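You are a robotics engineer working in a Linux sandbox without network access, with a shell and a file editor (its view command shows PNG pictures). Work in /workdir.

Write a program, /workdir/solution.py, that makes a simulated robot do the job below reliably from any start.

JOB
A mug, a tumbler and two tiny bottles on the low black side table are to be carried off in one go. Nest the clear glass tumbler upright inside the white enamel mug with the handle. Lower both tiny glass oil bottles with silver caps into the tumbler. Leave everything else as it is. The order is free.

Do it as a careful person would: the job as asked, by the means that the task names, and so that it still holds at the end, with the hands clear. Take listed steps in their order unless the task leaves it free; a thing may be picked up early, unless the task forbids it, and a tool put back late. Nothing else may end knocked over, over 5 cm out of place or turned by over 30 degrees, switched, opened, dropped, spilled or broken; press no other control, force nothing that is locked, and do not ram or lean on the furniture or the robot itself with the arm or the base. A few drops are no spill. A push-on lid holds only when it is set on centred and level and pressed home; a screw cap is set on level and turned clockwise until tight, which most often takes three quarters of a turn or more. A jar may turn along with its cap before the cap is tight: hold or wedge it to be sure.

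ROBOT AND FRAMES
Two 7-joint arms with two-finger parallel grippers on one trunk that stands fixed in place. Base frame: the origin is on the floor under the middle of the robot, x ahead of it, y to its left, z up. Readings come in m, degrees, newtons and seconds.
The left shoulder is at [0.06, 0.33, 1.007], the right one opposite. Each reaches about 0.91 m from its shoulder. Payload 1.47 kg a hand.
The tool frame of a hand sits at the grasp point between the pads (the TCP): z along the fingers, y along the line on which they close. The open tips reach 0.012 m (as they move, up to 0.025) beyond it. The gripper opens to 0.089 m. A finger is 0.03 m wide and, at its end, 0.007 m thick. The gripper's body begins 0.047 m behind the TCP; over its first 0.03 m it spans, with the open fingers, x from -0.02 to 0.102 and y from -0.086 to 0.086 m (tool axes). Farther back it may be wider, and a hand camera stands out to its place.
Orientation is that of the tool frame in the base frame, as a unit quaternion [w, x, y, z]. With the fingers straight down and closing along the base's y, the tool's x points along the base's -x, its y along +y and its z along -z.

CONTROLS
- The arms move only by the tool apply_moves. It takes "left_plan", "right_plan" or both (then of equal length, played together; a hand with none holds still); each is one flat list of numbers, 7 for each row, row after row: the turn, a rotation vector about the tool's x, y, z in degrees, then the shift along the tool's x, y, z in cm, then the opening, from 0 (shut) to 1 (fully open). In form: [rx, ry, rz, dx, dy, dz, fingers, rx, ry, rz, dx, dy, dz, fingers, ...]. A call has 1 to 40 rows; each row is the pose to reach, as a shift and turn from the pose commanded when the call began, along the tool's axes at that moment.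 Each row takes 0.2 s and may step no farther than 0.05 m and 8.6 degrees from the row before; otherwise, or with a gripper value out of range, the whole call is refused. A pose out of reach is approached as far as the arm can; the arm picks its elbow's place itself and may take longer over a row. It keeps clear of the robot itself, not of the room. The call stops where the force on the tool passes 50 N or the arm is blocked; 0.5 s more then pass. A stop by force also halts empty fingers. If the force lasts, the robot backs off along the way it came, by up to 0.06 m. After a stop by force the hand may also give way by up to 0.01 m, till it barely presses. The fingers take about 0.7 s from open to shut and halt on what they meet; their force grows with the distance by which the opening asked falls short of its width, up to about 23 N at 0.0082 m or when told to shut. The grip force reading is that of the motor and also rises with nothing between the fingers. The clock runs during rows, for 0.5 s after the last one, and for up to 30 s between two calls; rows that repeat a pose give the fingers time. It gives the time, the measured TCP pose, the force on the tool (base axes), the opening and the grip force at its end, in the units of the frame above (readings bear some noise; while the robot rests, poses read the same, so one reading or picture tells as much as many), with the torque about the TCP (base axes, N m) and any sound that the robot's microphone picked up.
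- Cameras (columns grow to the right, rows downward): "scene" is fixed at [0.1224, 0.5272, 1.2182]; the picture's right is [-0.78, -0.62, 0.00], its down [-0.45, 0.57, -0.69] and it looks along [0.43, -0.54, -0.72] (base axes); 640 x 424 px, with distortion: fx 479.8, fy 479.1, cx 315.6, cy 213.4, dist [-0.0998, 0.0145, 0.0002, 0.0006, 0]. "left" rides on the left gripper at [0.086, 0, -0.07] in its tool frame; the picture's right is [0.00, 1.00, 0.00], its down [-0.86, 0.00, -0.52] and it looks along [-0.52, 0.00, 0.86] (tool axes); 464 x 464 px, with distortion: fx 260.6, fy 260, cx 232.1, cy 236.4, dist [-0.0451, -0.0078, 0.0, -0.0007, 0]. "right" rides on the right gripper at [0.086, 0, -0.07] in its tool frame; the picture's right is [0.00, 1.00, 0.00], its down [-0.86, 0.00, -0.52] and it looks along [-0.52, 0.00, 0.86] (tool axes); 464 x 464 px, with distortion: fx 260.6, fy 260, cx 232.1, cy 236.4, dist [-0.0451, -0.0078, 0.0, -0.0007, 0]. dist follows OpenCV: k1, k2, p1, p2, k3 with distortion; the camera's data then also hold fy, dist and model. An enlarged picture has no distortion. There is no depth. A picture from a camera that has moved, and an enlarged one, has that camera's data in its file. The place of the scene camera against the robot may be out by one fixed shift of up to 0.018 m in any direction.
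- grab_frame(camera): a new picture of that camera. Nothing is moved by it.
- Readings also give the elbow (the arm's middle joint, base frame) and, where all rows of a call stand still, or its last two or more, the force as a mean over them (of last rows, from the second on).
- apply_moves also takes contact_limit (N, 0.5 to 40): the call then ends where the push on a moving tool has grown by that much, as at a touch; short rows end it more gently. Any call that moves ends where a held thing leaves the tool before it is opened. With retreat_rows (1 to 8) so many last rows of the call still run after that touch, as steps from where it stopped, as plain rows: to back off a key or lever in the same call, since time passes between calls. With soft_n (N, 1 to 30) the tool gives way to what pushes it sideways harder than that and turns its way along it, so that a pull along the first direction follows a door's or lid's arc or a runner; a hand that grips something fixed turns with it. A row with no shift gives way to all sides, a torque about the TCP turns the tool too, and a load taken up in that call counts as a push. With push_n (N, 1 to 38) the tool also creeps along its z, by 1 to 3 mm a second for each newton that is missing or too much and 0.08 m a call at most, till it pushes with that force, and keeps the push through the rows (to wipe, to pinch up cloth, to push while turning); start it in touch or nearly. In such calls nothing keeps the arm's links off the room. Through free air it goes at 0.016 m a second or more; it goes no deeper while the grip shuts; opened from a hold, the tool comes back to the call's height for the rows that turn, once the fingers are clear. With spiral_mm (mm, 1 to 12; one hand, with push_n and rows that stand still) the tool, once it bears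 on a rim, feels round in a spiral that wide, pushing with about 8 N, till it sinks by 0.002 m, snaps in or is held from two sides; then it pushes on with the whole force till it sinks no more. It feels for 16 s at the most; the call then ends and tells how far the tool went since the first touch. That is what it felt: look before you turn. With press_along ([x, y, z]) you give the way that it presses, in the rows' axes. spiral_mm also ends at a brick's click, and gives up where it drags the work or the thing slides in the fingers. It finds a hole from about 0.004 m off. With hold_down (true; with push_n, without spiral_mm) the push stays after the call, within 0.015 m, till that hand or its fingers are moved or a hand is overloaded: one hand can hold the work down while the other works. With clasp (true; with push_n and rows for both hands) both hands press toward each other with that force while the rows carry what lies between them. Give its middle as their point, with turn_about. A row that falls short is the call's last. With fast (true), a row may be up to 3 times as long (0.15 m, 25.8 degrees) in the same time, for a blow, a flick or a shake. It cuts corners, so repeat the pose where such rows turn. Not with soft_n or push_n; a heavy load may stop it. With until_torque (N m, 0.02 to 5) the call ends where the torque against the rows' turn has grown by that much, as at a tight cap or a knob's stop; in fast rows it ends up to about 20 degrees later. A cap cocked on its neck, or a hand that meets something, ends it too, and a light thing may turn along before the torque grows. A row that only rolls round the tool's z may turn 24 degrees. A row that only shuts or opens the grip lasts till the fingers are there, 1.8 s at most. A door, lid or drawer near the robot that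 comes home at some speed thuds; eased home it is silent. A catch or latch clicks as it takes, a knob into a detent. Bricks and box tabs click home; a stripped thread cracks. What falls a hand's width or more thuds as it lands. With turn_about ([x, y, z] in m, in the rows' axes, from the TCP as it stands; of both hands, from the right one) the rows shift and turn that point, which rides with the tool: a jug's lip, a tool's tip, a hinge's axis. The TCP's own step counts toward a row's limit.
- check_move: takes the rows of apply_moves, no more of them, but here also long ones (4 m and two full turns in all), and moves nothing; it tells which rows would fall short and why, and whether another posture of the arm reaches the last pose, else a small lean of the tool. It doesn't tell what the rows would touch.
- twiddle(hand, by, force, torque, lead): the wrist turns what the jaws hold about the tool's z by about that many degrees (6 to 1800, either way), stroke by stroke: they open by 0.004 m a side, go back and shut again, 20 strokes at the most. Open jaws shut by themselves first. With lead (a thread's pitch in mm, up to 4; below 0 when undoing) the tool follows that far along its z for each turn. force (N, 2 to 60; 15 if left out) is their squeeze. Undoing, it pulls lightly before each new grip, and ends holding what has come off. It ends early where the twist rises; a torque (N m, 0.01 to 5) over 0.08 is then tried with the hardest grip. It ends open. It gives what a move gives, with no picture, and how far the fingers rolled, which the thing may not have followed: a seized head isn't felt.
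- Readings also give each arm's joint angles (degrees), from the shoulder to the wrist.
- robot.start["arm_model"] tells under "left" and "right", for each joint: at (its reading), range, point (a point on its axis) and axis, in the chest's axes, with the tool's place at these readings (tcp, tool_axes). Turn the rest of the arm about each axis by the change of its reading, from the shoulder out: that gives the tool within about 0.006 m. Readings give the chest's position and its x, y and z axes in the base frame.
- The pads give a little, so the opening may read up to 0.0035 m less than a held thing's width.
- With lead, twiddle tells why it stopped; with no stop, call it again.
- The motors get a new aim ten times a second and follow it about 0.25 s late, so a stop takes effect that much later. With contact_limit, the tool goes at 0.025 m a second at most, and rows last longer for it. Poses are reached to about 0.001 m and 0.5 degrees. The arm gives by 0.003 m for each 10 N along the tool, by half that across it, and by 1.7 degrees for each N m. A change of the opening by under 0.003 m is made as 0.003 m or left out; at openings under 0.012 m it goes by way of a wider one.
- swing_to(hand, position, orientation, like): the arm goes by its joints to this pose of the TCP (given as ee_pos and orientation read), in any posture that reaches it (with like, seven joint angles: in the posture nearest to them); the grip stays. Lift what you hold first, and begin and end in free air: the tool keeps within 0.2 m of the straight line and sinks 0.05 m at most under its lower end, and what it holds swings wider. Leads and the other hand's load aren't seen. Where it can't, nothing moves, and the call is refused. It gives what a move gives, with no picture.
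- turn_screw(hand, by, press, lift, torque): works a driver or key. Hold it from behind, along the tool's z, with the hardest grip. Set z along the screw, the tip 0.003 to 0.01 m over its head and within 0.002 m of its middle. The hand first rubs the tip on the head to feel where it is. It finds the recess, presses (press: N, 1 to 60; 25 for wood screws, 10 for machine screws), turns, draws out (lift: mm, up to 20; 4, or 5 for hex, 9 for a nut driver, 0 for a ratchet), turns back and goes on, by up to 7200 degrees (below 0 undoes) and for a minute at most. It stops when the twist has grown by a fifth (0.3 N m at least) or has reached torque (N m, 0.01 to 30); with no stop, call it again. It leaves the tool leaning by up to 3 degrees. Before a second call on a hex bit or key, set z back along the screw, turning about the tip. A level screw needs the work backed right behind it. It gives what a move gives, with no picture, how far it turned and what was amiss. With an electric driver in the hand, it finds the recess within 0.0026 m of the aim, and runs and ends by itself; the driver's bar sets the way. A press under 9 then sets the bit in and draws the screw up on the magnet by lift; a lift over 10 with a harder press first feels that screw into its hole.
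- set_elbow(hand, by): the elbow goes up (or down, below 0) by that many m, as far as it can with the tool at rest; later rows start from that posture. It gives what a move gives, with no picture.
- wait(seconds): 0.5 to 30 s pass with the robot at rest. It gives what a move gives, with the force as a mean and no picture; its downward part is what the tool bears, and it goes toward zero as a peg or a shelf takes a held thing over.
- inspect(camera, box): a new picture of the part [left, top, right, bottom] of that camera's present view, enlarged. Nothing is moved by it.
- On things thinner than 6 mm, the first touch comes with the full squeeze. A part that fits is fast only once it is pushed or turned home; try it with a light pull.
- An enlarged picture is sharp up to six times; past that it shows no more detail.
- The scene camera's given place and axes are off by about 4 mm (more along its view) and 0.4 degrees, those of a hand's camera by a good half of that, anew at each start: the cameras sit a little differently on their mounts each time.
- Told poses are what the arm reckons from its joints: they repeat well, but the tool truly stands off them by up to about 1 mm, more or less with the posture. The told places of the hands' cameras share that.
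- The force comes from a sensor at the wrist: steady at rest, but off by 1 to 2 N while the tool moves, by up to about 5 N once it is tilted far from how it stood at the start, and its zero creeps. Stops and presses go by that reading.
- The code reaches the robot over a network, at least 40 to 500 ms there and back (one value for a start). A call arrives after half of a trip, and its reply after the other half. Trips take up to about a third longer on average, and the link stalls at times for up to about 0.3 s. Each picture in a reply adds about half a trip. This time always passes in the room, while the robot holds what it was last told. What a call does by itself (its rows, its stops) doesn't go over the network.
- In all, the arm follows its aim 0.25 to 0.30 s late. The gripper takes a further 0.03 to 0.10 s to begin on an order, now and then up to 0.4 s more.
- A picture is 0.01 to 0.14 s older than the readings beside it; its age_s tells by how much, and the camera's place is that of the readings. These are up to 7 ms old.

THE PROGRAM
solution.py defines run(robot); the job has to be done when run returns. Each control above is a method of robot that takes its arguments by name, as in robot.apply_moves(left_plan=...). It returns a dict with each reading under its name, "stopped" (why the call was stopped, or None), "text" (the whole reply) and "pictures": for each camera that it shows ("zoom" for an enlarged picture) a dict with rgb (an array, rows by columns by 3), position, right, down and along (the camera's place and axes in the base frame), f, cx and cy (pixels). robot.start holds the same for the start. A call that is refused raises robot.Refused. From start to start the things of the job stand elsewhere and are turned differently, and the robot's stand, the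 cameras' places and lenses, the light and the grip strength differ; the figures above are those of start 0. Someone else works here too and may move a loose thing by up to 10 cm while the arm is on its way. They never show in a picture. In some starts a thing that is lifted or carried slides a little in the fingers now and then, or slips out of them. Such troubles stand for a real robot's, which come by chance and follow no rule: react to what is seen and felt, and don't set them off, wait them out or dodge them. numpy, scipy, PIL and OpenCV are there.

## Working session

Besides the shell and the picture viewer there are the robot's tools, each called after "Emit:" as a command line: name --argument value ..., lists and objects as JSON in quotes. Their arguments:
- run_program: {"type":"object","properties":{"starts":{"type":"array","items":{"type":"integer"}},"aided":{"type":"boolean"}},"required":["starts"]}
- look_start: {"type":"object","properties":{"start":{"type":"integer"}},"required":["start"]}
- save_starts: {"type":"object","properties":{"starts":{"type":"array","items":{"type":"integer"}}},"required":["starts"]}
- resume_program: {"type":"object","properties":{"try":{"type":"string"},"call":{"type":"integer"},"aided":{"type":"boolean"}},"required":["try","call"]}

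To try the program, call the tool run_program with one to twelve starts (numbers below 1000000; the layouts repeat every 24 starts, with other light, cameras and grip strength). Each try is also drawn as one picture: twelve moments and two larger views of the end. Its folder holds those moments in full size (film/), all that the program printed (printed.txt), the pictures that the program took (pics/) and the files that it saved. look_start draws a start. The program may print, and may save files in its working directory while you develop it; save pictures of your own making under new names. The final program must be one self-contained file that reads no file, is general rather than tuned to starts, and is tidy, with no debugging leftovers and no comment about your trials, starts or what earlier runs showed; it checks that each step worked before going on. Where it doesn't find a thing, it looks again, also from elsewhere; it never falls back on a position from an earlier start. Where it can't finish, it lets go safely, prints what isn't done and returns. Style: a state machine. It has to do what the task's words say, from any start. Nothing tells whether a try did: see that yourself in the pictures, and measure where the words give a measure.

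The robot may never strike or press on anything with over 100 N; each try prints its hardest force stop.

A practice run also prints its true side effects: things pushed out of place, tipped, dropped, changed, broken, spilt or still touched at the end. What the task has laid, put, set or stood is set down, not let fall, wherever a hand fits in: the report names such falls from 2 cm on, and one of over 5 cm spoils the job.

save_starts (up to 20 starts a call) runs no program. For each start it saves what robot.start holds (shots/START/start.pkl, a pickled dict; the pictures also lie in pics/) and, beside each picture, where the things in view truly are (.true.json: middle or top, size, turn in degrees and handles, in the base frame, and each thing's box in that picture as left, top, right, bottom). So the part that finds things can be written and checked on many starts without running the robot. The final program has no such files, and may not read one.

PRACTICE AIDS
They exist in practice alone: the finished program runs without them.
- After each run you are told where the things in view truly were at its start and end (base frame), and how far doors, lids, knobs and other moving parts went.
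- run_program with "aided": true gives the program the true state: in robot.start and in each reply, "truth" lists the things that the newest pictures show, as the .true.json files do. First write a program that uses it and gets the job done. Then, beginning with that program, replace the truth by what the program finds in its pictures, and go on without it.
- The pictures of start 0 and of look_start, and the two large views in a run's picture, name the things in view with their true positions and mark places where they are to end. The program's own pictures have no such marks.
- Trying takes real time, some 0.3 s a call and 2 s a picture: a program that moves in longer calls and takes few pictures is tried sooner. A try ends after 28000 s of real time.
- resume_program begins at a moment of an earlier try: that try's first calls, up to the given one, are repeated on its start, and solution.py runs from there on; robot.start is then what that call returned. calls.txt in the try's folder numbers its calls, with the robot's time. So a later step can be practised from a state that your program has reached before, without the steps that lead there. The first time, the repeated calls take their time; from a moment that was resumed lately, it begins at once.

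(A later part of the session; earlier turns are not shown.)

Emit:
run_program --starts '[288,289,302,293,294,297,298,306,295,307,309,301]'

```text
start 288: the program ran to its end; ended at 457 s after 309 calls; force stops 0; side effects: none; picture: runs/033_start288/film.png
truly, at the start (base frame, m): tumbler middle [0.535, 0.117, 0.496], turned 36.0 degrees; enamel mug middle [0.456, 0.294, 0.49], turned 135.0 degrees; small oil bottle middle [0.682, -0.117, 0.461], turned -135.0 degrees; small oil bottle middle [0.665, -0.078, 0.47], turned -135.0 degrees; mixer channel one fader middle [0.711, -0.24, 0.786], slid to 0.045 (shut 0.0, open 0.06); mixer channel one mute key middle [0.74, -0.212, 0.793], slid to -0.0 (shut 0.0, open 0.002); mixer channel two fader middle [0.731, -0.26, 0.786], slid to 0.045 (shut 0.0, open 0.06); mixer channel three fader middle [0.72, -0.31, 0.773], slid to -0.0 (shut 0.0, open 0.06); mixer channel one pan knob middle [0.759, -0.193, 0.81], turned to -0.0 degrees (shut -135.0, open 135.0); mixer channel two mute key middle [0.76, -0.231, 0.793], slid to -0.0 (shut 0.0, open 0.002); mixer channel two pan knob middle [0.778, -0.212, 0.81], turned to -0.0 degrees (shut -135.0, open 135.0); mixer channel one bass knob middle [0.782, -0.17, 0.82], turned to -0.0 degrees (shut -135.0, open 135.0); mixer channel four fader middle [0.739, -0.329, 0.773], slid to -0.0 (shut 0.0, open 0.06); floor lamp middle [0.276, 0.474, 0.904], turned -45.0 degrees; mixer channel three mute key middle [0.779, -0.25, 0.793], slid to -0.0 (shut 0.0, open 0.002); mixer channel two bass knob middle [0.801, -0.189, 0.82], turned to -0.0 degrees (shut -135.0, open 135.0)
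truly, at the end (base frame, m): tumbler middle [0.463, 0.281, 0.518], turned 58.0 degrees; enamel mug middle [0.452, 0.291, 0.49], turned 135.0 degrees; small oil bottle middle [0.462, 0.262, 0.495], turned -91.0 degrees; small oil bottle middle [0.463, 0.297, 0.504], turned -120.0 degrees; floor lamp middle [0.276, 0.474, 0.904], turned -45.0 degrees; oil bottle cap middle [0.463, 0.297, 0.529], turned -120.0 degrees
truly, parts that move: mixer channel one fader slides from 0 (shut) to 60 (open) mm: 45 at the start, 45 to 45 on the way, 45 at the end; mixer channel one mute key slides from 0 (shut) to 2 (open) mm: -0 at the start, -0 to -0 on the way, -0 at the end; mixer channel two fader slides from 0 (shut) to 60 (open) mm: 45 at the start, 45 to 45 on the way, 45 at the end; mixer channel three fader slides from 0 (shut) to 60 (open) mm: -0 at the start, -0 to -0 on the way, -0 at the end; mixer channel one pan knob turns from -135 (shut) to 135 (open) degrees: -0 at the start, -0 to -0 on the way, -0 at the end; mixer channel two mute key slides from 0 (shut) to 2 (open) mm: -0 at the start, -0 to -0 on the way, -0 at the end; mixer channel two pan knob turns from -135 (shut) to 135 (open) degrees: -0 at the start, -0 to -0 on the way, -0 at the end; mixer channel one bass knob turns from -135 (shut) to 135 (open) degrees: -0 at the start, -0 to -0 on the way, -0 at the end
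survey: the mug is not seen
The tumbler is nested in the mug and both bottles are in the tumbler.

start 289: the program ran to its end; ended at 746 s after 503 calls; force stops 0; side effects: none; picture: runs/033_start289/film.png
truly, at the start (base frame, m): tumbler middle [0.397, 0.197, 0.496], turned 56.0 degrees; enamel mug middle [0.421, 0.47, 0.49], turned 135.0 degrees; small oil bottle middle [0.647, 0.06, 0.461], turned -135.0 degrees; small oil bottle middle [0.629, 0.099, 0.47], turned -135.0 degrees; mixer channel one mute key middle [0.705, -0.035, 0.793], slid to -0.0 (shut 0.0, open 0.002); mixer channel one pan knob middle [0.723, -0.016, 0.81], turned to -0.0 degrees (shut -135.0, open 135.0); mixer channel one bass knob middle [0.747, 0.007, 0.82], turned to -0.0 degrees (shut -135.0, open 135.0); mixer channel two mute key middle [0.724, -0.054, 0.793], slid to -0.0 (shut 0.0, open 0.002); mixer channel two pan knob middle [0.743, -0.036, 0.81], turned to -0.0 degrees (shut -135.0, open 135.0); mixer channel one mid knob middle [0.77, 0.03, 0.83], turned to -0.0 degrees (shut -135.0, open 135.0); mixer channel two bass knob middle [0.766, -0.012, 0.82], turned to -0.0 degrees (shut -135.0, open 135.0); mixer channel three mute key middle [0.744, -0.074, 0.793], slid to -0.0 (shut 0.0, open 0.002); mixer channel three pan knob middle [0.762, -0.055, 0.81], turned to -0.0 degrees (shut -135.0, open 135.0); mixer channel three fader middle [0.684, -0.133, 0.773], slid to -0.0 (shut 0.0, open 0.06); mixer channel two mid knob middle [0.789, 0.011, 0.83], turned to -0.0 degrees (shut -135.0, open 135.0); mixer channel one treble knob middle [0.793, 0.054, 0.841], turned to -0.0 degrees (shut -135.0, open 135.0)
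truly, at the end (base frame, m): tumbler middle [0.43, 0.456, 0.518], turned 69.0 degrees; enamel mug middle [0.418, 0.465, 0.49], turned 146.0 degrees; small oil bottle middle [0.433, 0.441, 0.495], turned -76.0 degrees; small oil bottle middle [0.425, 0.474, 0.504], turned -120.0 degrees; floor lamp middle [0.24, 0.651, 0.904], turned -45.0 degrees; oil bottle cap middle [0.425, 0.474, 0.529], turned -120.0 degrees
truly, parts that move: mixer channel one mute key slides from 0 (shut) to 2 (open) mm: -0 at the start, -0 to -0 on the way, -0 at the end; mixer channel one pan knob turns from -135 (shut) to 135 (open) degrees: -0 at the start, -0 to -0 on the way, -0 at the end; mixer channel one bass knob turns from -135 (shut) to 135 (open) degrees: -0 at the start, -0 to -0 on the way, -0 at the end; mixer channel two mute key slides from 0 (shut) to 2 (open) mm: -0 at the start, -0 to -0 on the way, -0 at the end; mixer channel two pan knob turns from -135 (shut) to 135 (open) degrees: -0 at the start, -0 to -0 on the way, -0 at the end; mixer channel one mid knob turns from -135 (shut) to 135 (open) degrees: -0 at the start, -0 to -0 on the way, -0 at the end; mixer channel two bass knob turns from -135 (shut) to 135 (open) degrees: -0 at the start, -0 to -0 on the way, -0 at the end; mixer channel three mute key slides from 0 (shut) to 2 (open) mm: -0 at the start, -0 to -0 on the way, -0 at the end
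seat: the tumbler does not sink to its seat
grip: the tumbler slipped out of the fingers
grip: the short bottle slipped out of the fingers
The tumbler is nested in the mug and both bottles are in the tumbler.

start 302: the program ran to its end; ended at 532 s after 367 calls; force stops 0; side effects: none; picture: runs/033_start302/film.png
truly, at the start (base frame, m): tumbler middle [0.566, 0.018, 0.496], turned 164.0 degrees; enamel mug middle [0.527, 0.223, 0.49], turned 135.0 degrees; small oil bottle middle [0.753, -0.187, 0.461], turned -135.0 degrees; small oil bottle middle [0.735, -0.148, 0.47], turned -135.0 degrees; floor lamp middle [0.346, 0.403, 0.904], turned -45.0 degrees; hand cream tube middle [0.613, -0.089, 0.553], turned -75.0 degrees; mixer channel one fader middle [0.782, -0.311, 0.786], slid to 0.045 (shut 0.0, open 0.06); mixer channel two fader middle [0.801, -0.331, 0.786], slid to 0.045 (shut 0.0, open 0.06); mixer channel three fader middle [0.791, -0.38, 0.773], slid to -0.0 (shut 0.0, open 0.06); mixer channel one pan knob middle [0.829, -0.264, 0.81], turned to -0.0 degrees (shut -135.0, open 135.0); hand cream cap middle [0.613, -0.089, 0.462], turned -75.0 degrees; wire head massager middle [0.797, -0.111, 0.585], turned -135.0 degrees; oil bottle cap middle [0.735, -0.148, 0.495], turned -135.0 degrees; mixer channel four fader middle [0.81, -0.4, 0.773], slid to -0.0 (shut 0.0, open 0.06); phone handset middle [0.764, 0.108, 0.586], turned -47.0 degrees; bag of cashews middle [0.705, 0.243, 0.503]
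truly, at the end (base frame, m): tumbler middle [0.537, 0.212, 0.518], turned 164.0 degrees; enamel mug middle [0.526, 0.222, 0.49], turned 138.0 degrees; small oil bottle middle [0.554, 0.207, 0.495], turned -15.0 degrees; small oil bottle middle [0.52, 0.212, 0.504], turned -30.0 degrees; floor lamp middle [0.346, 0.403, 0.904], turned -45.0 degrees
truly, parts that move: mixer channel one fader slides from 0 (shut) to 60 (open) mm: 45 at the start, 45 to 45 on the way, 45 at the end; mixer channel two fader slides from 0 (shut) to 60 (open) mm: 45 at the start, 45 to 45 on the way, 45 at the end; mixer channel three fader slides from 0 (shut) to 60 (open) mm: -0 at the start, -0 to -0 on the way, -0 at the end; mixer channel one pan knob turns from -135 (shut) to 135 (open) degrees: -0 at the start, -0 to -0 on the way, -0 at the end; mixer channel four fader slides from 0 (shut) to 60 (open) mm: -0 at the start, -0 to -0 on the way, -0 at the end; mixer channel five fader slides from 0 (shut) to 60 (open) mm: -0 at the start, -0 to -0 on the way, -0 at the end; mixer channel one mute key slides from 0 (shut) to 2 (open) mm: -0 at the start, -0 to -0 on the way, -0 at the end; mixer channel two mute key slides from 0 (shut) to 2 (open) mm: -0 at the start, -0 to -0 on the way, -0 at the end
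survey: the mug is not seen
The tumbler is nested in the mug and both bottles are in the tumbler.

start 293: the program ran to its end; ended at 401 s after 283 calls; force stops 0; side effects: none; picture: runs/033_start293/film.png
truly, at the start (base frame, m): tumbler middle [0.486, 0.156, 0.496], turned -80.0 degrees; enamel mug middle [0.421, 0.329, 0.49], turned 135.0 degrees; small oil bottle middle [0.647, -0.081, 0.461], turned -135.0 degrees; small oil bottle middle [0.629, -0.042, 0.47], turned -135.0 degrees; mixer channel one fader middle [0.676, -0.205, 0.786], slid to 0.045 (shut 0.0, open 0.06); mixer channel one mute key middle [0.705, -0.176, 0.793], slid to -0.0 (shut 0.0, open 0.002); mixer channel one pan knob middle [0.723, -0.158, 0.81], turned to -0.0 degrees (shut -135.0, open 135.0); mixer channel two fader middle [0.695, -0.224, 0.786], slid to 0.045 (shut 0.0, open 0.06); mixer channel two mute key middle [0.724, -0.196, 0.793], slid to -0.0 (shut 0.0, open 0.002); mixer channel one bass knob middle [0.747, -0.134, 0.82], turned to -0.0 degrees (shut -135.0, open 135.0); mixer channel two pan knob middle [0.743, -0.177, 0.81], turned to -0.0 degrees (shut -135.0, open 135.0); mixer channel three fader middle [0.684, -0.274, 0.773], slid to -0.0 (shut 0.0, open 0.06); mixer channel one mid knob middle [0.77, -0.111, 0.83], turned to -0.0 degrees (shut -135.0, open 135.0); mixer channel two bass knob middle [0.766, -0.154, 0.82], turned to -0.0 degrees (shut -135.0, open 135.0); mixer channel three mute key middle [0.744, -0.215, 0.793], slid to -0.0 (shut 0.0, open 0.002); mixer channel two mid knob middle [0.789, -0.13, 0.83], turned to -0.0 degrees (shut -135.0, open 135.0)
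truly, at the end (base frame, m): tumbler middle [0.431, 0.319, 0.518], turned -73.0 degrees; enamel mug middle [0.421, 0.33, 0.49], turned 133.0 degrees; small oil bottle middle [0.442, 0.331, 0.495], turned -20.0 degrees; small oil bottle middle [0.422, 0.305, 0.504], turned -75.0 degrees; floor lamp middle [0.24, 0.509, 0.904], turned -45.0 degrees; oil bottle cap middle [0.422, 0.305, 0.529], turned -75.0 degrees; oil bottle cap middle [0.442, 0.332, 0.509], turned -20.0 degrees
truly, parts that move: mixer channel one fader slides from 0 (shut) to 60 (open) mm: 45 at the start, 45 to 45 on the way, 45 at the end; mixer channel one mute key slides from 0 (shut) to 2 (open) mm: -0 at the start, -0 to -0 on the way, -0 at the end; mixer channel one pan knob turns from -135 (shut) to 135 (open) degrees: -0 at the start, -0 to -0 on the way, -0 at the end; mixer channel two fader slides from 0 (shut) to 60 (open) mm: 45 at the start, 45 to 45 on the way, 45 at the end; mixer channel two mute key slides from 0 (shut) to 2 (open) mm: -0 at the start, -0 to -0 on the way, -0 at the end; mixer channel one bass knob turns from -135 (shut) to 135 (open) degrees: -0 at the start, -0 to -0 on the way, -0 at the end; mixer channel two pan knob turns from -135 (shut) to 135 (open) degrees: -0 at the start, -0 to -0 on the way, -0 at the end; mixer channel three fader slides from 0 (shut) to 60 (open) mm: -0 at the start, -0 to -0 on the way, -0 at the end
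The tumbler is nested in the mug and both bottles are in the tumbler.

start 294: the program ran to its end; ended at 477 s after 332 calls; force stops 0; side effects: none; picture: runs/033_start294/film.png
truly, at the start (base frame, m): tumbler middle [0.323, 0.255, 0.496], turned 117.0 degrees; enamel mug middle [0.385, 0.506, 0.49], turned 135.0 degrees; small oil bottle middle [0.612, 0.096, 0.461], turned -135.0 degrees; small oil bottle middle [0.594, 0.134, 0.47], turned -135.0 degrees; mixer channel one mute key middle [0.669, 0.001, 0.793], slid to -0.0 (shut 0.0, open 0.002); mixer channel one fader middle [0.641, -0.028, 0.786], slid to 0.045 (shut 0.0, open 0.06); mixer channel one pan knob middle [0.688, 0.019, 0.81], turned to -0.0 degrees (shut -135.0, open 135.0); mixer channel one bass knob middle [0.711, 0.042, 0.82], turned to -0.0 degrees (shut -135.0, open 135.0); mixer channel two mute key middle [0.689, -0.019, 0.793], slid to -0.0 (shut 0.0, open 0.002); mixer channel two fader middle [0.66, -0.048, 0.786], slid to 0.045 (shut 0.0, open 0.06); mixer channel two pan knob middle [0.707, 0.0, 0.81], turned to -0.0 degrees (shut -135.0, open 135.0); mixer channel one mid knob middle [0.734, 0.066, 0.83], turned to -0.0 degrees (shut -135.0, open 135.0); wire head massager middle [0.655, 0.172, 0.585], turned -135.0 degrees; mixer channel one treble knob middle [0.758, 0.089, 0.841], turned to -0.0 degrees (shut -135.0, open 135.0); mixer channel three fader middle [0.649, -0.098, 0.773], slid to -0.0 (shut 0.0, open 0.06); mixer channel four fader middle [0.669, -0.117, 0.773], slid to -0.0 (shut 0.0, open 0.06)
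truly, at the end (base frame, m): tumbler middle [0.395, 0.496, 0.518], turned 157.0 degrees; enamel mug middle [0.385, 0.507, 0.49], turned 131.0 degrees; small oil bottle middle [0.411, 0.5, 0.495], turned -122.0 degrees; small oil bottle middle [0.378, 0.49, 0.504], turned -31.0 degrees; floor lamp middle [0.205, 0.686, 0.904], turned -45.0 degrees; phone handset middle [0.623, 0.39, 0.586], turned -47.0 degrees; hand cream tube middle [0.472, 0.194, 0.553], turned -75.0 degrees
truly, parts that move: mixer channel one mute key slides from 0 (shut) to 2 (open) mm: -0 at the start, -0 to -0 on the way, -0 at the end; mixer channel one fader slides from 0 (shut) to 60 (open) mm: 45 at the start, 45 to 45 on the way, 45 at the end; mixer channel one pan knob turns from -135 (shut) to 135 (open) degrees: -0 at the start, -0 to -0 on the way, -0 at the end; mixer channel one bass knob turns from -135 (shut) to 135 (open) degrees: -0 at the start, -0 to -0 on the way, -0 at the end; mixer channel two mute key slides from 0 (shut) to 2 (open) mm: -0 at the start, -0 to -0 on the way, -0 at the end; mixer channel two fader slides from 0 (shut) to 60 (open) mm: 45 at the start, 45 to 45 on the way, 45 at the end; mixer channel two pan knob turns from -135 (shut) to 135 (open) degrees: -0 at the start, -0 to -0 on the way, -0 at the end; mixer channel one mid knob turns from -135 (shut) to 135 (open) degrees: -0 at the start, -0 to -0 on the way, -0 at the end
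grip: the tumbler slipped out of the fingers
The tumbler is nested in the mug and both bottles are in the tumbler.

start 297: the program ran to its end; ended at 716 s after 478 calls; force stops 0; side effects: none; picture: runs/033_start297/film.png
truly, at the start (base frame, m): tumbler middle [0.622, -0.015, 0.496], turned 139.0 degrees; enamel mug middle [0.491, 0.4, 0.49], turned 135.0 degrees; small oil bottle middle [0.718, -0.01, 0.461], turned -135.0 degrees; small oil bottle middle [0.7, 0.028, 0.47], turned -135.0 degrees; mixer channel three fader middle [0.755, -0.204, 0.773], slid to -0.0 (shut 0.0, open 0.06); mixer channel one fader middle [0.747, -0.134, 0.786], slid to 0.045 (shut 0.0, open 0.06); mixer channel two fader middle [0.766, -0.154, 0.786], slid to 0.045 (shut 0.0, open 0.06); mixer channel four fader middle [0.775, -0.223, 0.773], slid to -0.0 (shut 0.0, open 0.06); mixer channel five fader middle [0.794, -0.242, 0.773], slid to -0.0 (shut 0.0, open 0.06); mixer channel six fader middle [0.814, -0.262, 0.773], slid to -0.0 (shut 0.0, open 0.06); mixer channel one pan knob middle [0.794, -0.087, 0.81], turned to -0.0 degrees (shut -135.0, open 135.0); mixer channel two pan knob middle [0.813, -0.106, 0.81], turned to -0.0 degrees (shut -135.0, open 135.0); mixer channel seven fader middle [0.833, -0.281, 0.773], slid to -0.0 (shut 0.0, open 0.06); mixer channel three pan knob middle [0.833, -0.126, 0.81], turned to -0.0 degrees (shut -135.0, open 135.0); mixer channel one bass knob middle [0.817, -0.064, 0.82], turned to -0.0 degrees (shut -135.0, open 135.0); mixer channel four pan knob middle [0.852, -0.145, 0.81], turned to -0.0 degrees (shut -135.0, open 135.0)
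truly, at the end (base frame, m): tumbler middle [0.505, 0.389, 0.518], turned -141.0 degrees; enamel mug middle [0.493, 0.399, 0.49], turned 142.0 degrees; small oil bottle middle [0.515, 0.404, 0.495], turned -108.0 degrees; small oil bottle middle [0.498, 0.374, 0.503], turned -131.0 degrees; floor lamp middle [0.311, 0.58, 0.904], turned -45.0 degrees; oil bottle cap middle [0.498, 0.373, 0.529], turned -131.0 degrees
truly, parts that move: mixer channel three fader slides from 0 (shut) to 60 (open) mm: -0 at the start, -0 to -0 on the way, -0 at the end; mixer channel one fader slides from 0 (shut) to 60 (open) mm: 45 at the start, 45 to 45 on the way, 45 at the end; mixer channel two fader slides from 0 (shut) to 60 (open) mm: 45 at the start, 45 to 45 on the way, 45 at the end; mixer channel four fader slides from 0 (shut) to 60 (open) mm: -0 at the start, -0 to -0 on the way, -0 at the end; mixer channel five fader slides from 0 (shut) to 60 (open) mm: -0 at the start, -0 to -0 on the way, -0 at the end; mixer channel six fader slides from 0 (shut) to 60 (open) mm: -0 at the start, -0 to -0 on the way, -0 at the end; mixer channel one pan knob turns from -135 (shut) to 135 (open) degrees: -0 at the start, -0 to -0 on the way, -0 at the end; mixer channel two pan knob turns from -135 (shut) to 135 (open) degrees: -0 at the start, -0 to -0 on the way, -0 at the end
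approach: the tumbler is not where it was
seat: the tumbler does not sink to its seat
grip: the tall bottle slipped out of the fingers
The tumbler is nested in the mug and both bottles are in the tumbler.

start 298: the program ran to its end; ended at 393 s after 262 calls; force stops 0; side effects: none; picture: runs/033_start298/film.png
truly, at the start (base frame, m): tumbler middle [0.266, 0.17, 0.496], turned 121.0 degrees; enamel mug middle [0.35, 0.4, 0.49], turned 135.0 degrees; small oil bottle middle [0.576, -0.01, 0.461], turned -135.0 degrees; small oil bottle middle [0.559, 0.028, 0.47], turned -135.0 degrees; mixer channel one fader middle [0.605, -0.134, 0.786], slid to 0.045 (shut 0.0, open 0.06); mixer channel one mute key middle [0.634, -0.106, 0.793], slid to -0.0 (shut 0.0, open 0.002); mixer channel two fader middle [0.625, -0.154, 0.786], slid to 0.045 (shut 0.0, open 0.06); mixer channel one pan knob middle [0.653, -0.087, 0.81], turned to -0.0 degrees (shut -135.0, open 135.0); mixer channel two mute key middle [0.653, -0.125, 0.793], slid to -0.0 (shut 0.0, open 0.002); mixer channel three fader middle [0.614, -0.204, 0.773], slid to -0.0 (shut 0.0, open 0.06); mixer channel one bass knob middle [0.676, -0.064, 0.82], turned to -0.0 degrees (shut -135.0, open 135.0); mixer channel two pan knob middle [0.672, -0.106, 0.81], turned to -0.0 degrees (shut -135.0, open 135.0); mixer channel three mute key middle [0.673, -0.144, 0.793], slid to -0.0 (shut 0.0, open 0.002); mixer channel two bass knob middle [0.695, -0.083, 0.82], turned to -0.0 degrees (shut -135.0, open 135.0); mixer channel three pan knob middle [0.691, -0.126, 0.81], turned to -0.0 degrees (shut -135.0, open 135.0); mixer channel one mid knob middle [0.699, -0.04, 0.83],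 turned to -0.0 degrees (shut -135.0, open 135.0)
truly, at the end (base frame, m): tumbler middle [0.363, 0.388, 0.518], turned -118.0 degrees; enamel mug middle [0.352, 0.397, 0.49], turned 139.0 degrees; small oil bottle middle [0.366, 0.37, 0.495], turned -86.0 degrees; small oil bottle middle [0.362, 0.404, 0.504], turned -117.0 degrees; floor lamp middle [0.17, 0.58, 0.904], turned -45.0 degrees; wall calendar middle [0.628, 0.481, 1.22], its own corners [[0.431, 0.68, 0.777], [0.827, 0.284, 0.777], [0.826, 0.283, 1.662], [0.43, 0.679, 1.662]], 3% lying open; phone handset middle [0.587, 0.284, 0.586], turned -47.0 degrees; oil bottle cap middle [0.362, 0.404, 0.529], turned -117.0 degrees; mixer channel three fader middle [0.614, -0.204, 0.773], slid to -0.0 (shut 0.0, open 0.06); oil bottle cap middle [0.366, 0.37, 0.509], turned -86.0 degrees
truly, parts that move: mixer channel one fader slides from 0 (shut) to 60 (open) mm: 45 at the start, 45 to 45 on the way, 45 at the end; mixer channel one mute key slides from 0 (shut) to 2 (open) mm: -0 at the start, -0 to -0 on the way, -0 at the end; mixer channel two fader slides from 0 (shut) to 60 (open) mm: 45 at the start, 45 to 45 on the way, 45 at the end; mixer channel one pan knob turns from -135 (shut) to 135 (open) degrees: -0 at the start, -0 to -0 on the way, -0 at the end; mixer channel two mute key slides from 0 (shut) to 2 (open) mm: -0 at the start, -0 to -0 on the way, -0 at the end; mixer channel three fader slides from 0 (shut) to 60 (open) mm: -0 at the start, -0 to -0 on the way, -0 at the end; mixer channel one bass knob turns from -135 (shut) to 135 (open) degrees: -0 at the start, -0 to -0 on the way, -0 at the end; mixer channel two pan knob turns from -135 (shut) to 135 (open) degrees: -0 at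 the start, -0 to -0 on the way, -0 at the end
The tumbler is nested in the mug and both bottles are in the tumbler.

start 306: the program ran to its end; ended at 577 s after 343 calls; force stops 0; side effects: none; picture: runs/033_start306/film.png
truly, at the start (base frame, m): tumbler middle [0.323, 0.11, 0.496], turned 44.0 degrees; enamel mug middle [0.385, 0.364, 0.49], turned 135.0 degrees; small oil bottle middle [0.612, -0.046, 0.461], turned -135.0 degrees; small oil bottle middle [0.594, -0.007, 0.47], turned -135.0 degrees; mixer channel one fader middle [0.641, -0.17, 0.786], slid to 0.045 (shut 0.0, open 0.06); mixer channel one mute key middle [0.669, -0.141, 0.793], slid to -0.0 (shut 0.0, open 0.002); mixer channel one pan knob middle [0.688, -0.122, 0.81], turned to -0.0 degrees (shut -135.0, open 135.0); mixer channel two fader middle [0.66, -0.189, 0.786], slid to 0.045 (shut 0.0, open 0.06); mixer channel two mute key middle [0.689, -0.16, 0.793], slid to -0.0 (shut 0.0, open 0.002); mixer channel one bass knob middle [0.711, -0.099, 0.82], turned to -0.0 degrees (shut -135.0, open 135.0); mixer channel two pan knob middle [0.707, -0.142, 0.81], turned to -0.0 degrees (shut -135.0, open 135.0); mixer channel three fader middle [0.649, -0.239, 0.773], slid to -0.0 (shut 0.0, open 0.06); mixer channel one mid knob middle [0.735, -0.076, 0.83], turned to -0.0 degrees (shut -135.0, open 135.0); wire head massager middle [0.655, 0.031, 0.585], turned -135.0 degrees; mixer channel one treble knob middle [0.758, -0.052, 0.841], turned to -0.0 degrees (shut -135.0, open 135.0); hand cream tube middle [0.472, 0.052, 0.553], turned -75.0 degrees
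truly, at the end (base frame, m): tumbler middle [0.397, 0.354, 0.518], turned 83.0 degrees; enamel mug middle [0.386, 0.364, 0.49], turned 135.0 degrees; small oil bottle middle [0.414, 0.35, 0.495], turned -1.0 degrees; small oil bottle middle [0.379, 0.359, 0.504], turned -29.0 degrees; floor lamp middle [0.205, 0.545, 0.904], turned -45.0 degrees; oil bottle cap middle [0.38, 0.359, 0.529], turned -29.0 degrees; oil bottle cap middle [0.414, 0.35, 0.509], turned -1.0 degrees; phone handset middle [0.623, 0.249, 0.586], turned -47.0 degrees
truly, parts that move: mixer channel one fader slides from 0 (shut) to 60 (open) mm: 45 at the start, 45 to 45 on the way, 45 at the end; mixer channel one mute key slides from 0 (shut) to 2 (open) mm: -0 at the start, -0 to -0 on the way, -0 at the end; mixer channel one pan knob turns from -135 (shut) to 135 (open) degrees: -0 at the start, -0 to -0 on the way, -0 at the end; mixer channel two fader slides from 0 (shut) to 60 (open) mm: 45 at the start, 45 to 45 on the way, 45 at the end; mixer channel two mute key slides from 0 (shut) to 2 (open) mm: -0 at the start, -0 to -0 on the way, -0 at the end; mixer channel one bass knob turns from -135 (shut) to 135 (open) degrees: -0 at the start, -0 to -0 on the way, -0 at the end; mixer channel two pan knob turns from -135 (shut) to 135 (open) degrees: -0 at the start, -0 to -0 on the way, -0 at the end; mixer channel three fader slides from 0 (shut) to 60 (open) mm: -0 at the start, -0 to -0 on the way, -0 at the end
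The tumbler is nested in the mug and both bottles are in the tumbler.

start 295: the program ran to its end; ended at 344 s after 225 calls; force stops 0; side effects: none; picture: runs/033_start295/film.png
truly, at the start (base frame, m): tumbler middle [0.499, 0.129, 0.496], turned 137.0 degrees; enamel mug middle [0.456, 0.294, 0.49], turned 135.0 degrees; small oil bottle middle [0.682, -0.117, 0.461], turned -135.0 degrees; small oil bottle middle [0.665, -0.078, 0.47], turned -135.0 degrees; mixer channel one fader middle [0.711, -0.24, 0.786], slid to 0.045 (shut 0.0, open 0.06); mixer channel one mute key middle [0.74, -0.212, 0.793], slid to -0.0 (shut 0.0, open 0.002); mixer channel one pan knob middle [0.759, -0.193, 0.81], turned to -0.0 degrees (shut -135.0, open 135.0); mixer channel two fader middle [0.731, -0.26, 0.786], slid to 0.045 (shut 0.0, open 0.06); mixer channel one bass knob middle [0.782, -0.17, 0.82], turned to -0.0 degrees (shut -135.0, open 135.0); mixer channel one mid knob middle [0.805, -0.146, 0.83], turned to -0.0 degrees (shut -135.0, open 135.0); mixer channel one treble knob middle [0.829, -0.123, 0.841], turned to -0.0 degrees (shut -135.0, open 135.0); wire head massager middle [0.726, -0.04, 0.585], turned -135.0 degrees; mixer channel five fader middle [0.759, -0.349, 0.773], slid to -0.0 (shut 0.0, open 0.06); mixer channel one cue knob middle [0.852, -0.1, 0.851], turned to -135.0 degrees (shut -135.0, open 135.0); floor lamp middle [0.276, 0.474, 0.904], turned -45.0 degrees; mixer channel one gain knob middle [0.875, -0.077, 0.861], turned to -0.0 degrees (shut -135.0, open 135.0)
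truly, at the end (base frame, m): tumbler middle [0.468, 0.283, 0.518], turned 137.0 degrees; enamel mug middle [0.457, 0.293, 0.49], turned 137.0 degrees; small oil bottle middle [0.478, 0.295, 0.495], turned -11.0 degrees; small oil bottle middle [0.455, 0.27, 0.504], turned -105.0 degrees; floor lamp middle [0.276, 0.474, 0.904], turned -45.0 degrees; oil bottle cap middle [0.455, 0.27, 0.529], turned -105.0 degrees
truly, parts that move: mixer channel one fader slides from 0 (shut) to 60 (open) mm: 45 at the start, 45 to 45 on the way, 45 at the end; mixer channel one mute key slides from 0 (shut) to 2 (open) mm: -0 at the start, -0 to -0 on the way, -0 at the end; mixer channel one pan knob turns from -135 (shut) to 135 (open) degrees: -0 at the start, -0 to -0 on the way, -0 at the end; mixer channel two fader slides from 0 (shut) to 60 (open) mm: 45 at the start, 45 to 45 on the way, 45 at the end; mixer channel one bass knob turns from -135 (shut) to 135 (open) degrees: -0 at the start, -0 to -0 on the way, -0 at the end; mixer channel one mid knob turns from -135 (shut) to 135 (open) degrees: -0 at the start, -0 to -0 on the way, -0 at the end; mixer channel one treble knob turns from -135 (shut) to 135 (open) degrees: -0 at the start, -0 to -0 on the way, -0 at the end; mixer channel five fader slides from 0 (shut) to 60 (open) mm: -0 at the start, -0 to -0 on the way, -0 at the end
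The tumbler is nested in the mug and both bottles are in the tumbler.

start 307: the program ran to its end; ended at 405 s after 276 calls; force stops 0; side effects: none; picture: runs/033_start307/film.png
truly, at the start (base frame, m): tumbler middle [0.317, 0.129, 0.496], turned -99.0 degrees; enamel mug middle [0.35, 0.4, 0.49], turned 135.0 degrees; small oil bottle middle [0.576, -0.01, 0.461], turned -135.0 degrees; small oil bottle middle [0.559, 0.028, 0.47], turned -135.0 degrees; mixer channel one pan knob middle [0.653, -0.087, 0.81], turned to -0.0 degrees (shut -135.0, open 135.0); mixer channel one bass knob middle [0.676, -0.064, 0.82], turned to -0.0 degrees (shut -135.0, open 135.0); mixer channel one mute key middle [0.634, -0.106, 0.793], slid to -0.0 (shut 0.0, open 0.002); mixer channel two pan knob middle [0.672, -0.106, 0.81], turned to -0.0 degrees (shut -135.0, open 135.0); mixer channel two bass knob middle [0.695, -0.083, 0.82], turned to -0.0 degrees (shut -135.0, open 135.0); mixer channel two mute key middle [0.653, -0.125, 0.793], slid to -0.0 (shut 0.0, open 0.002); mixer channel one mid knob middle [0.699, -0.04, 0.83], turned to -0.0 degrees (shut -135.0, open 135.0); mixer channel one fader middle [0.605, -0.134, 0.786], slid to 0.045 (shut 0.0, open 0.06); mixer channel three pan knob middle [0.691, -0.126, 0.81], turned to -0.0 degrees (shut -135.0, open 135.0); mixer channel two mid knob middle [0.719, -0.06, 0.83], turned to -0.0 degrees (shut -135.0, open 135.0); mixer channel three bass knob middle [0.715, -0.103, 0.82], turned to -0.0 degrees (shut -135.0, open 135.0); mixer channel two fader middle [0.625, -0.154, 0.786], slid to 0.045 (shut 0.0, open 0.06)
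truly, at the end (base frame, m): tumbler middle [0.361, 0.389, 0.518], turned -43.0 degrees; enamel mug middle [0.35, 0.4, 0.49], turned 137.0 degrees; small oil bottle middle [0.36, 0.374, 0.495], turned -49.0 degrees; small oil bottle middle [0.361, 0.407, 0.504], turned -134.0 degrees; floor lamp middle [0.17, 0.58, 0.904], turned -45.0 degrees; wall calendar middle [0.628, 0.481, 1.22], its own corners [[0.431, 0.68, 0.777], [0.827, 0.284, 0.777], [0.826, 0.283, 1.662], [0.43, 0.679, 1.662]], 3% lying open; phone handset middle [0.587, 0.284, 0.586], turned -47.0 degrees; oil bottle cap middle [0.361, 0.407, 0.529], turned -134.0 degrees; mixer channel four fader middle [0.633, -0.223, 0.773], slid to -0.0 (shut 0.0, open 0.06); mixer channel five fader middle [0.653, -0.242, 0.773], slid to -0.0 (shut 0.0, open 0.06); oil bottle cap middle [0.36, 0.374, 0.509], turned -49.0 degrees; mixer channel six fader middle [0.672, -0.262, 0.773], slid to -0.0 (shut 0.0, open 0.06)
truly, parts that move: mixer channel one pan knob turns from -135 (shut) to 135 (open) degrees: -0 at the start, -0 to -0 on the way, -0 at the end; mixer channel one bass knob turns from -135 (shut) to 135 (open) degrees: -0 at the start, -0 to -0 on the way, -0 at the end; mixer channel one mute key slides from 0 (shut) to 2 (open) mm: -0 at the start, -0 to -0 on the way, -0 at the end; mixer channel two pan knob turns from -135 (shut) to 135 (open) degrees: -0 at the start, -0 to -0 on the way, -0 at the end; mixer channel two bass knob turns from -135 (shut) to 135 (open) degrees: -0 at the start, -0 to -0 on the way, -0 at the end; mixer channel two mute key slides from 0 (shut) to 2 (open) mm: -0 at the start, -0 to -0 on the way, -0 at the end; mixer channel one mid knob turns from -135 (shut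) to 135 (open) degrees: -0 at the start, -0 to -0 on the way, -0 at the end; mixer channel one fader slides from 0 (shut) to 60 (open) mm: 45 at the start, 45 to 45 on the way, 45 at the end
The tumbler is nested in the mug and both bottles are in the tumbler.

start 309: the program ran to its end; ended at 374 s after 260 calls; force stops 0; side effects: none; picture: runs/033_start309/film.png
truly, at the start (base frame, m): tumbler middle [0.418, 0.032, 0.496], turned 175.0 degrees; enamel mug middle [0.456, 0.294, 0.49], turned 135.0 degrees; small oil bottle middle [0.682, -0.117, 0.461], turned -135.0 degrees; small oil bottle middle [0.665, -0.078, 0.47], turned -135.0 degrees; mixer channel one fader middle [0.711, -0.24, 0.786], slid to 0.045 (shut 0.0, open 0.06); mixer channel one mute key middle [0.74, -0.212, 0.793], slid to -0.0 (shut 0.0, open 0.002); mixer channel one pan knob middle [0.759, -0.193, 0.81], turned to -0.0 degrees (shut -135.0, open 135.0); mixer channel two fader middle [0.731, -0.26, 0.786], slid to 0.045 (shut 0.0, open 0.06); mixer channel two mute key middle [0.76, -0.231, 0.793], slid to -0.0 (shut 0.0, open 0.002); mixer channel one bass knob middle [0.782, -0.17, 0.82], turned to -0.0 degrees (shut -135.0, open 135.0); mixer channel two pan knob middle [0.778, -0.212, 0.81], turned to -0.0 degrees (shut -135.0, open 135.0); mixer channel three mute key middle [0.779, -0.25, 0.793], slid to -0.0 (shut 0.0, open 0.002); mixer channel two bass knob middle [0.801, -0.189, 0.82], turned to -0.0 degrees (shut -135.0, open 135.0); mixer channel three fader middle [0.72, -0.31, 0.773], slid to -0.0 (shut 0.0, open 0.06); mixer channel three pan knob middle [0.798, -0.232, 0.81], turned to -0.0 degrees (shut -135.0, open 135.0); mixer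 channel one mid knob middle [0.805, -0.146, 0.83], turned to -0.0 degrees (shut -135.0, open 135.0)
truly, at the end (base frame, m): tumbler middle [0.466, 0.284, 0.518], turned -173.0 degrees; enamel mug middle [0.455, 0.295, 0.49], turned 136.0 degrees; small oil bottle middle [0.48, 0.288, 0.495], turned -55.0 degrees; small oil bottle middle [0.449, 0.28, 0.504], turned -119.0 degrees; floor lamp middle [0.276, 0.474, 0.904], turned -45.0 degrees; oil bottle cap middle [0.449, 0.28, 0.529], turned -119.0 degrees
truly, parts that move: mixer channel one fader slides from 0 (shut) to 60 (open) mm: 45 at the start, 45 to 45 on the way, 45 at the end; mixer channel one mute key slides from 0 (shut) to 2 (open) mm: -0 at the start, -0 to -0 on the way, -0 at the end; mixer channel one pan knob turns from -135 (shut) to 135 (open) degrees: -0 at the start, -0 to -0 on the way, -0 at the end; mixer channel two fader slides from 0 (shut) to 60 (open) mm: 45 at the start, 45 to 45 on the way, 45 at the end; mixer channel two mute key slides from 0 (shut) to 2 (open) mm: -0 at the start, -0 to -0 on the way, -0 at the end; mixer channel one bass knob turns from -135 (shut) to 135 (open) degrees: -0 at the start, -0 to -0 on the way, -0 at the end; mixer channel two pan knob turns from -135 (shut) to 135 (open) degrees: -0 at the start, -0 to -0 on the way, -0 at the end; mixer channel three mute key slides from 0 (shut) to 2 (open) mm: -0 at the start, -0 to -0 on the way, -0 at the end
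The tumbler is nested in the mug and both bottles are in the tumbler.

start 301: the program ran to its end; ended at 477 s after 332 calls; force stops 0; side effects: none; picture: runs/033_start301/film.png
truly, at the start (base frame, m): tumbler middle [0.482, 0.084, 0.496], turned 67.0 degrees; enamel mug middle [0.456, 0.294, 0.49], turned 135.0 degrees; small oil bottle middle [0.682, -0.117, 0.461], turned -135.0 degrees; small oil bottle middle [0.665, -0.078, 0.47], turned -135.0 degrees; mixer channel one fader middle [0.711, -0.24, 0.786], slid to 0.045 (shut 0.0, open 0.06); mixer channel one mute key middle [0.74, -0.212, 0.793], slid to -0.0 (shut 0.0, open 0.002); mixer channel one pan knob middle [0.759, -0.193, 0.81], turned to -0.0 degrees (shut -135.0, open 135.0); mixer channel two mute key middle [0.76, -0.231, 0.793], slid to -0.0 (shut 0.0, open 0.002); mixer channel one bass knob middle [0.782, -0.17, 0.82], turned to -0.0 degrees (shut -135.0, open 135.0); mixer channel three mute key middle [0.779, -0.25, 0.793], slid to -0.0 (shut 0.0, open 0.002); mixer channel three fader middle [0.72, -0.31, 0.773], slid to -0.0 (shut 0.0, open 0.06); mixer channel four fader middle [0.739, -0.329, 0.773], slid to -0.0 (shut 0.0, open 0.06); wire head massager middle [0.726, -0.04, 0.585], turned -135.0 degrees; mixer channel five fader middle [0.759, -0.349, 0.773], slid to -0.0 (shut 0.0, open 0.06); mixer channel six fader middle [0.778, -0.368, 0.773], slid to -0.0 (shut 0.0, open 0.06); mixer channel seven fader middle [0.798, -0.387, 0.773], slid to -0.0 (shut 0.0, open 0.06)
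truly, at the end (base frame, m): tumbler middle [0.466, 0.282, 0.518], turned 61.0 degrees; enamel mug middle [0.455, 0.292, 0.49], turned 138.0 degrees; small oil bottle middle [0.48, 0.274, 0.495], turned -29.0 degrees; small oil bottle middle [0.451, 0.291, 0.504], turned -60.0 degrees; floor lamp middle [0.276, 0.474, 0.904], turned -45.0 degrees; oil bottle cap middle [0.451, 0.291, 0.529], turned -60.0 degrees
truly, parts that move: mixer channel one fader slides from 0 (shut) to 60 (open) mm: 45 at the start, 45 to 45 on the way, 45 at the end; mixer channel one mute key slides from 0 (shut) to 2 (open) mm: -0 at the start, -0 to -0 on the way, -0 at the end; mixer channel one pan knob turns from -135 (shut) to 135 (open) degrees: -0 at the start, -0 to -0 on the way, -0 at the end; mixer channel two mute key slides from 0 (shut) to 2 (open) mm: -0 at the start, -0 to -0 on the way, -0 at the end; mixer channel one bass knob turns from -135 (shut) to 135 (open) degrees: -0 at the start, -0 to -0 on the way, -0 at the end; mixer channel three mute key slides from 0 (shut) to 2 (open) mm: -0 at the start, -0 to -0 on the way, -0 at the end; mixer channel three fader slides from 0 (shut) to 60 (open) mm: -0 at the start, -0 to -0 on the way, -0 at the end; mixer channel four fader slides from 0 (shut) to 60 (open) mm: -0 at the start, -0 to -0 on the way, -0 at the end
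The tumbler is nested in the mug and both bottles are in the tumbler.
```

```bash
cd /workdir; cp solution.py dev/solution_033.py; cp -r src src_033; python3 - <<'E'
from PIL import Image, ImageDraw
import glob
S=266
im=Image.new('RGB',(6*S,6*S))
for r,s in enumerate((288,302)):
    fs=[f for f in sorted(glob.glob(f'runs/033_start{s}/pics/*.png')) if 'zoom' not in f and 'scene' not in f][:18]
    for k,f in enumerate(fs):
        t=Image.open(f).convert('RGB').resize((S,S),Image.LANCZOS)
        ImageDraw.Draw(t).text((3,3),f"{s} "+f.split('/')[-1][:-4],fill=(255,255,0))
        im.paste(t,((k%6)*S,(3*r+k//6)*S))
im.save('/tmp/m288.png')
E
for s in 288 302; do grep -v -E "apply_moves|swing_to" runs/033_start$s/calls.txt | head -24 | tr '\n' ';'; echo; done
```

```text
2 2.8 s grab_frame;4 7.0 s grab_frame;6 9.7 s grab_frame;8 13.9 s grab_frame;11 20.1 s grab_frame;14 24.4 s grab_frame;16 27.8 s grab_frame;21 36.5 s grab_frame;23 39.9 s grab_frame;25 43.5 s grab_frame;30 56.9 s grab_frame;33 63.0 s grab_frame;36 67.4 s grab_frame;41 76.2 s grab_frame;43 79.9 s grab_frame;46 84.3 s grab_frame;49 91.9 s inspect;61 108.7 s inspect;174 250.4 s inspect;175 250.7 s inspect;183 267.8 s inspect;207 301.4 s inspect;215 314.5 s inspect;225 328.3 s inspect;
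2 2.2 s grab_frame;4 6.3 s grab_frame;6 9.4 s grab_frame;8 13.6 s grab_frame;14 24.3 s grab_frame;16 27.7 s grab_frame;19 32.0 s grab_frame;24 40.3 s grab_frame;27 44.5 s grab_frame;29 48.0 s grab_frame;34 59.9 s grab_frame;37 65.8 s grab_frame;39 69.3 s grab_frame;44 78.5 s grab_frame;47 82.8 s grab_frame;49 86.3 s grab_frame;53 94.8 s inspect;65 111.8 s inspect;229 318.4 s inspect;230 318.8 s inspect;237 334.4 s inspect;259 367.5 s inspect;266 381.5 s inspect;276 397.2 s inspect;
```

View /tmp/m288.png

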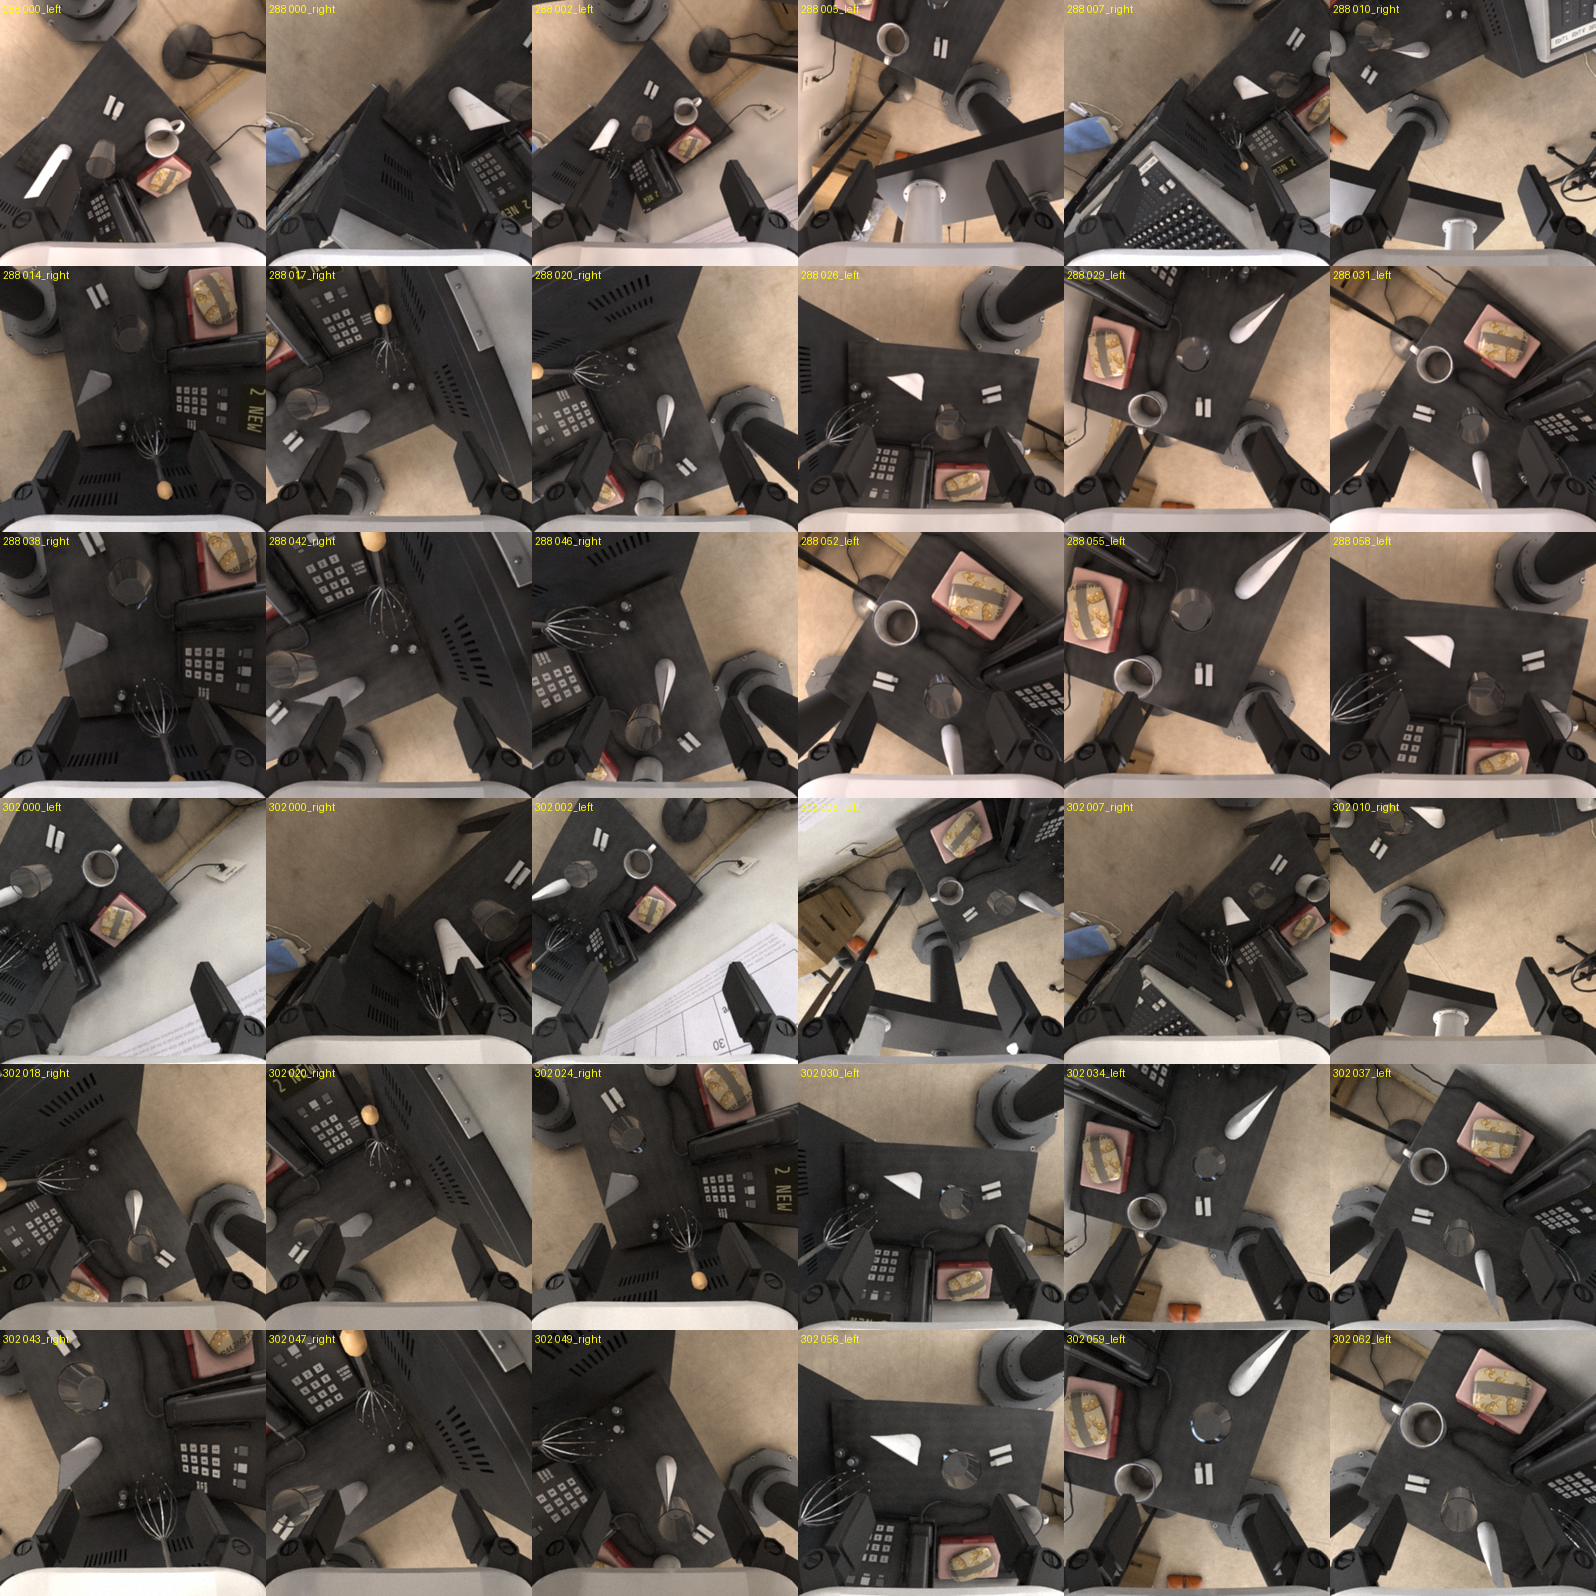

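Emit:
save_starts --starts '[288,302,289,297,293,294,298,306,295,307,309,301,268,265,267,269,281,272,275,282]'

```text
shots/288: start.pkl, pics/000_scene.true.json, pics/000_right.true.json, pics/000_left.true.json
shots/302: start.pkl, pics/000_scene.true.json, pics/000_right.true.json, pics/000_left.true.json
shots/289: start.pkl, pics/000_scene.true.json, pics/000_right.true.json, pics/000_left.true.json
shots/297: start.pkl, pics/000_scene.true.json, pics/000_right.true.json, pics/000_left.true.json
shots/293: start.pkl, pics/000_scene.true.json, pics/000_right.true.json, pics/000_left.true.json
shots/294: start.pkl, pics/000_scene.true.json, pics/000_right.true.json, pics/000_left.true.json
shots/298: start.pkl, pics/000_scene.true.json, pics/000_right.true.json, pics/000_left.true.json
shots/306: start.pkl, pics/000_scene.true.json, pics/000_right.true.json, pics/000_left.true.json
shots/295: start.pkl, pics/000_scene.true.json, pics/000_right.true.json, pics/000_left.true.json
shots/307: start.pkl, pics/000_scene.true.json, pics/000_right.true.json, pics/000_left.true.json
shots/309: start.pkl, pics/000_scene.true.json, pics/000_right.true.json, pics/000_left.true.json
shots/301: start.pkl, pics/000_scene.true.json, pics/000_right.true.json, pics/000_left.true.json
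shots/268: start.pkl, pics/000_scene.true.json, pics/000_right.true.json, pics/000_left.true.json
shots/265: start.pkl, pics/000_scene.true.json, pics/000_right.true.json, pics/000_left.true.json
shots/267: start.pkl, pics/000_scene.true.json, pics/000_right.true.json, pics/000_left.true.json
shots/269: start.pkl, pics/000_scene.true.json, pics/000_right.true.json, pics/000_left.true.json
shots/281: start.pkl, pics/000_scene.true.json, pics/000_right.true.json, pics/000_left.true.json
shots/272: start.pkl, pics/000_scene.true.json, pics/000_right.true.json, pics/000_left.true.json
shots/275: start.pkl, pics/000_scene.true.json, pics/000_right.true.json, pics/000_left.true.json
shots/282: start.pkl, pics/000_scene.true.json, pics/000_right.true.json, pics/000_left.true.json
```

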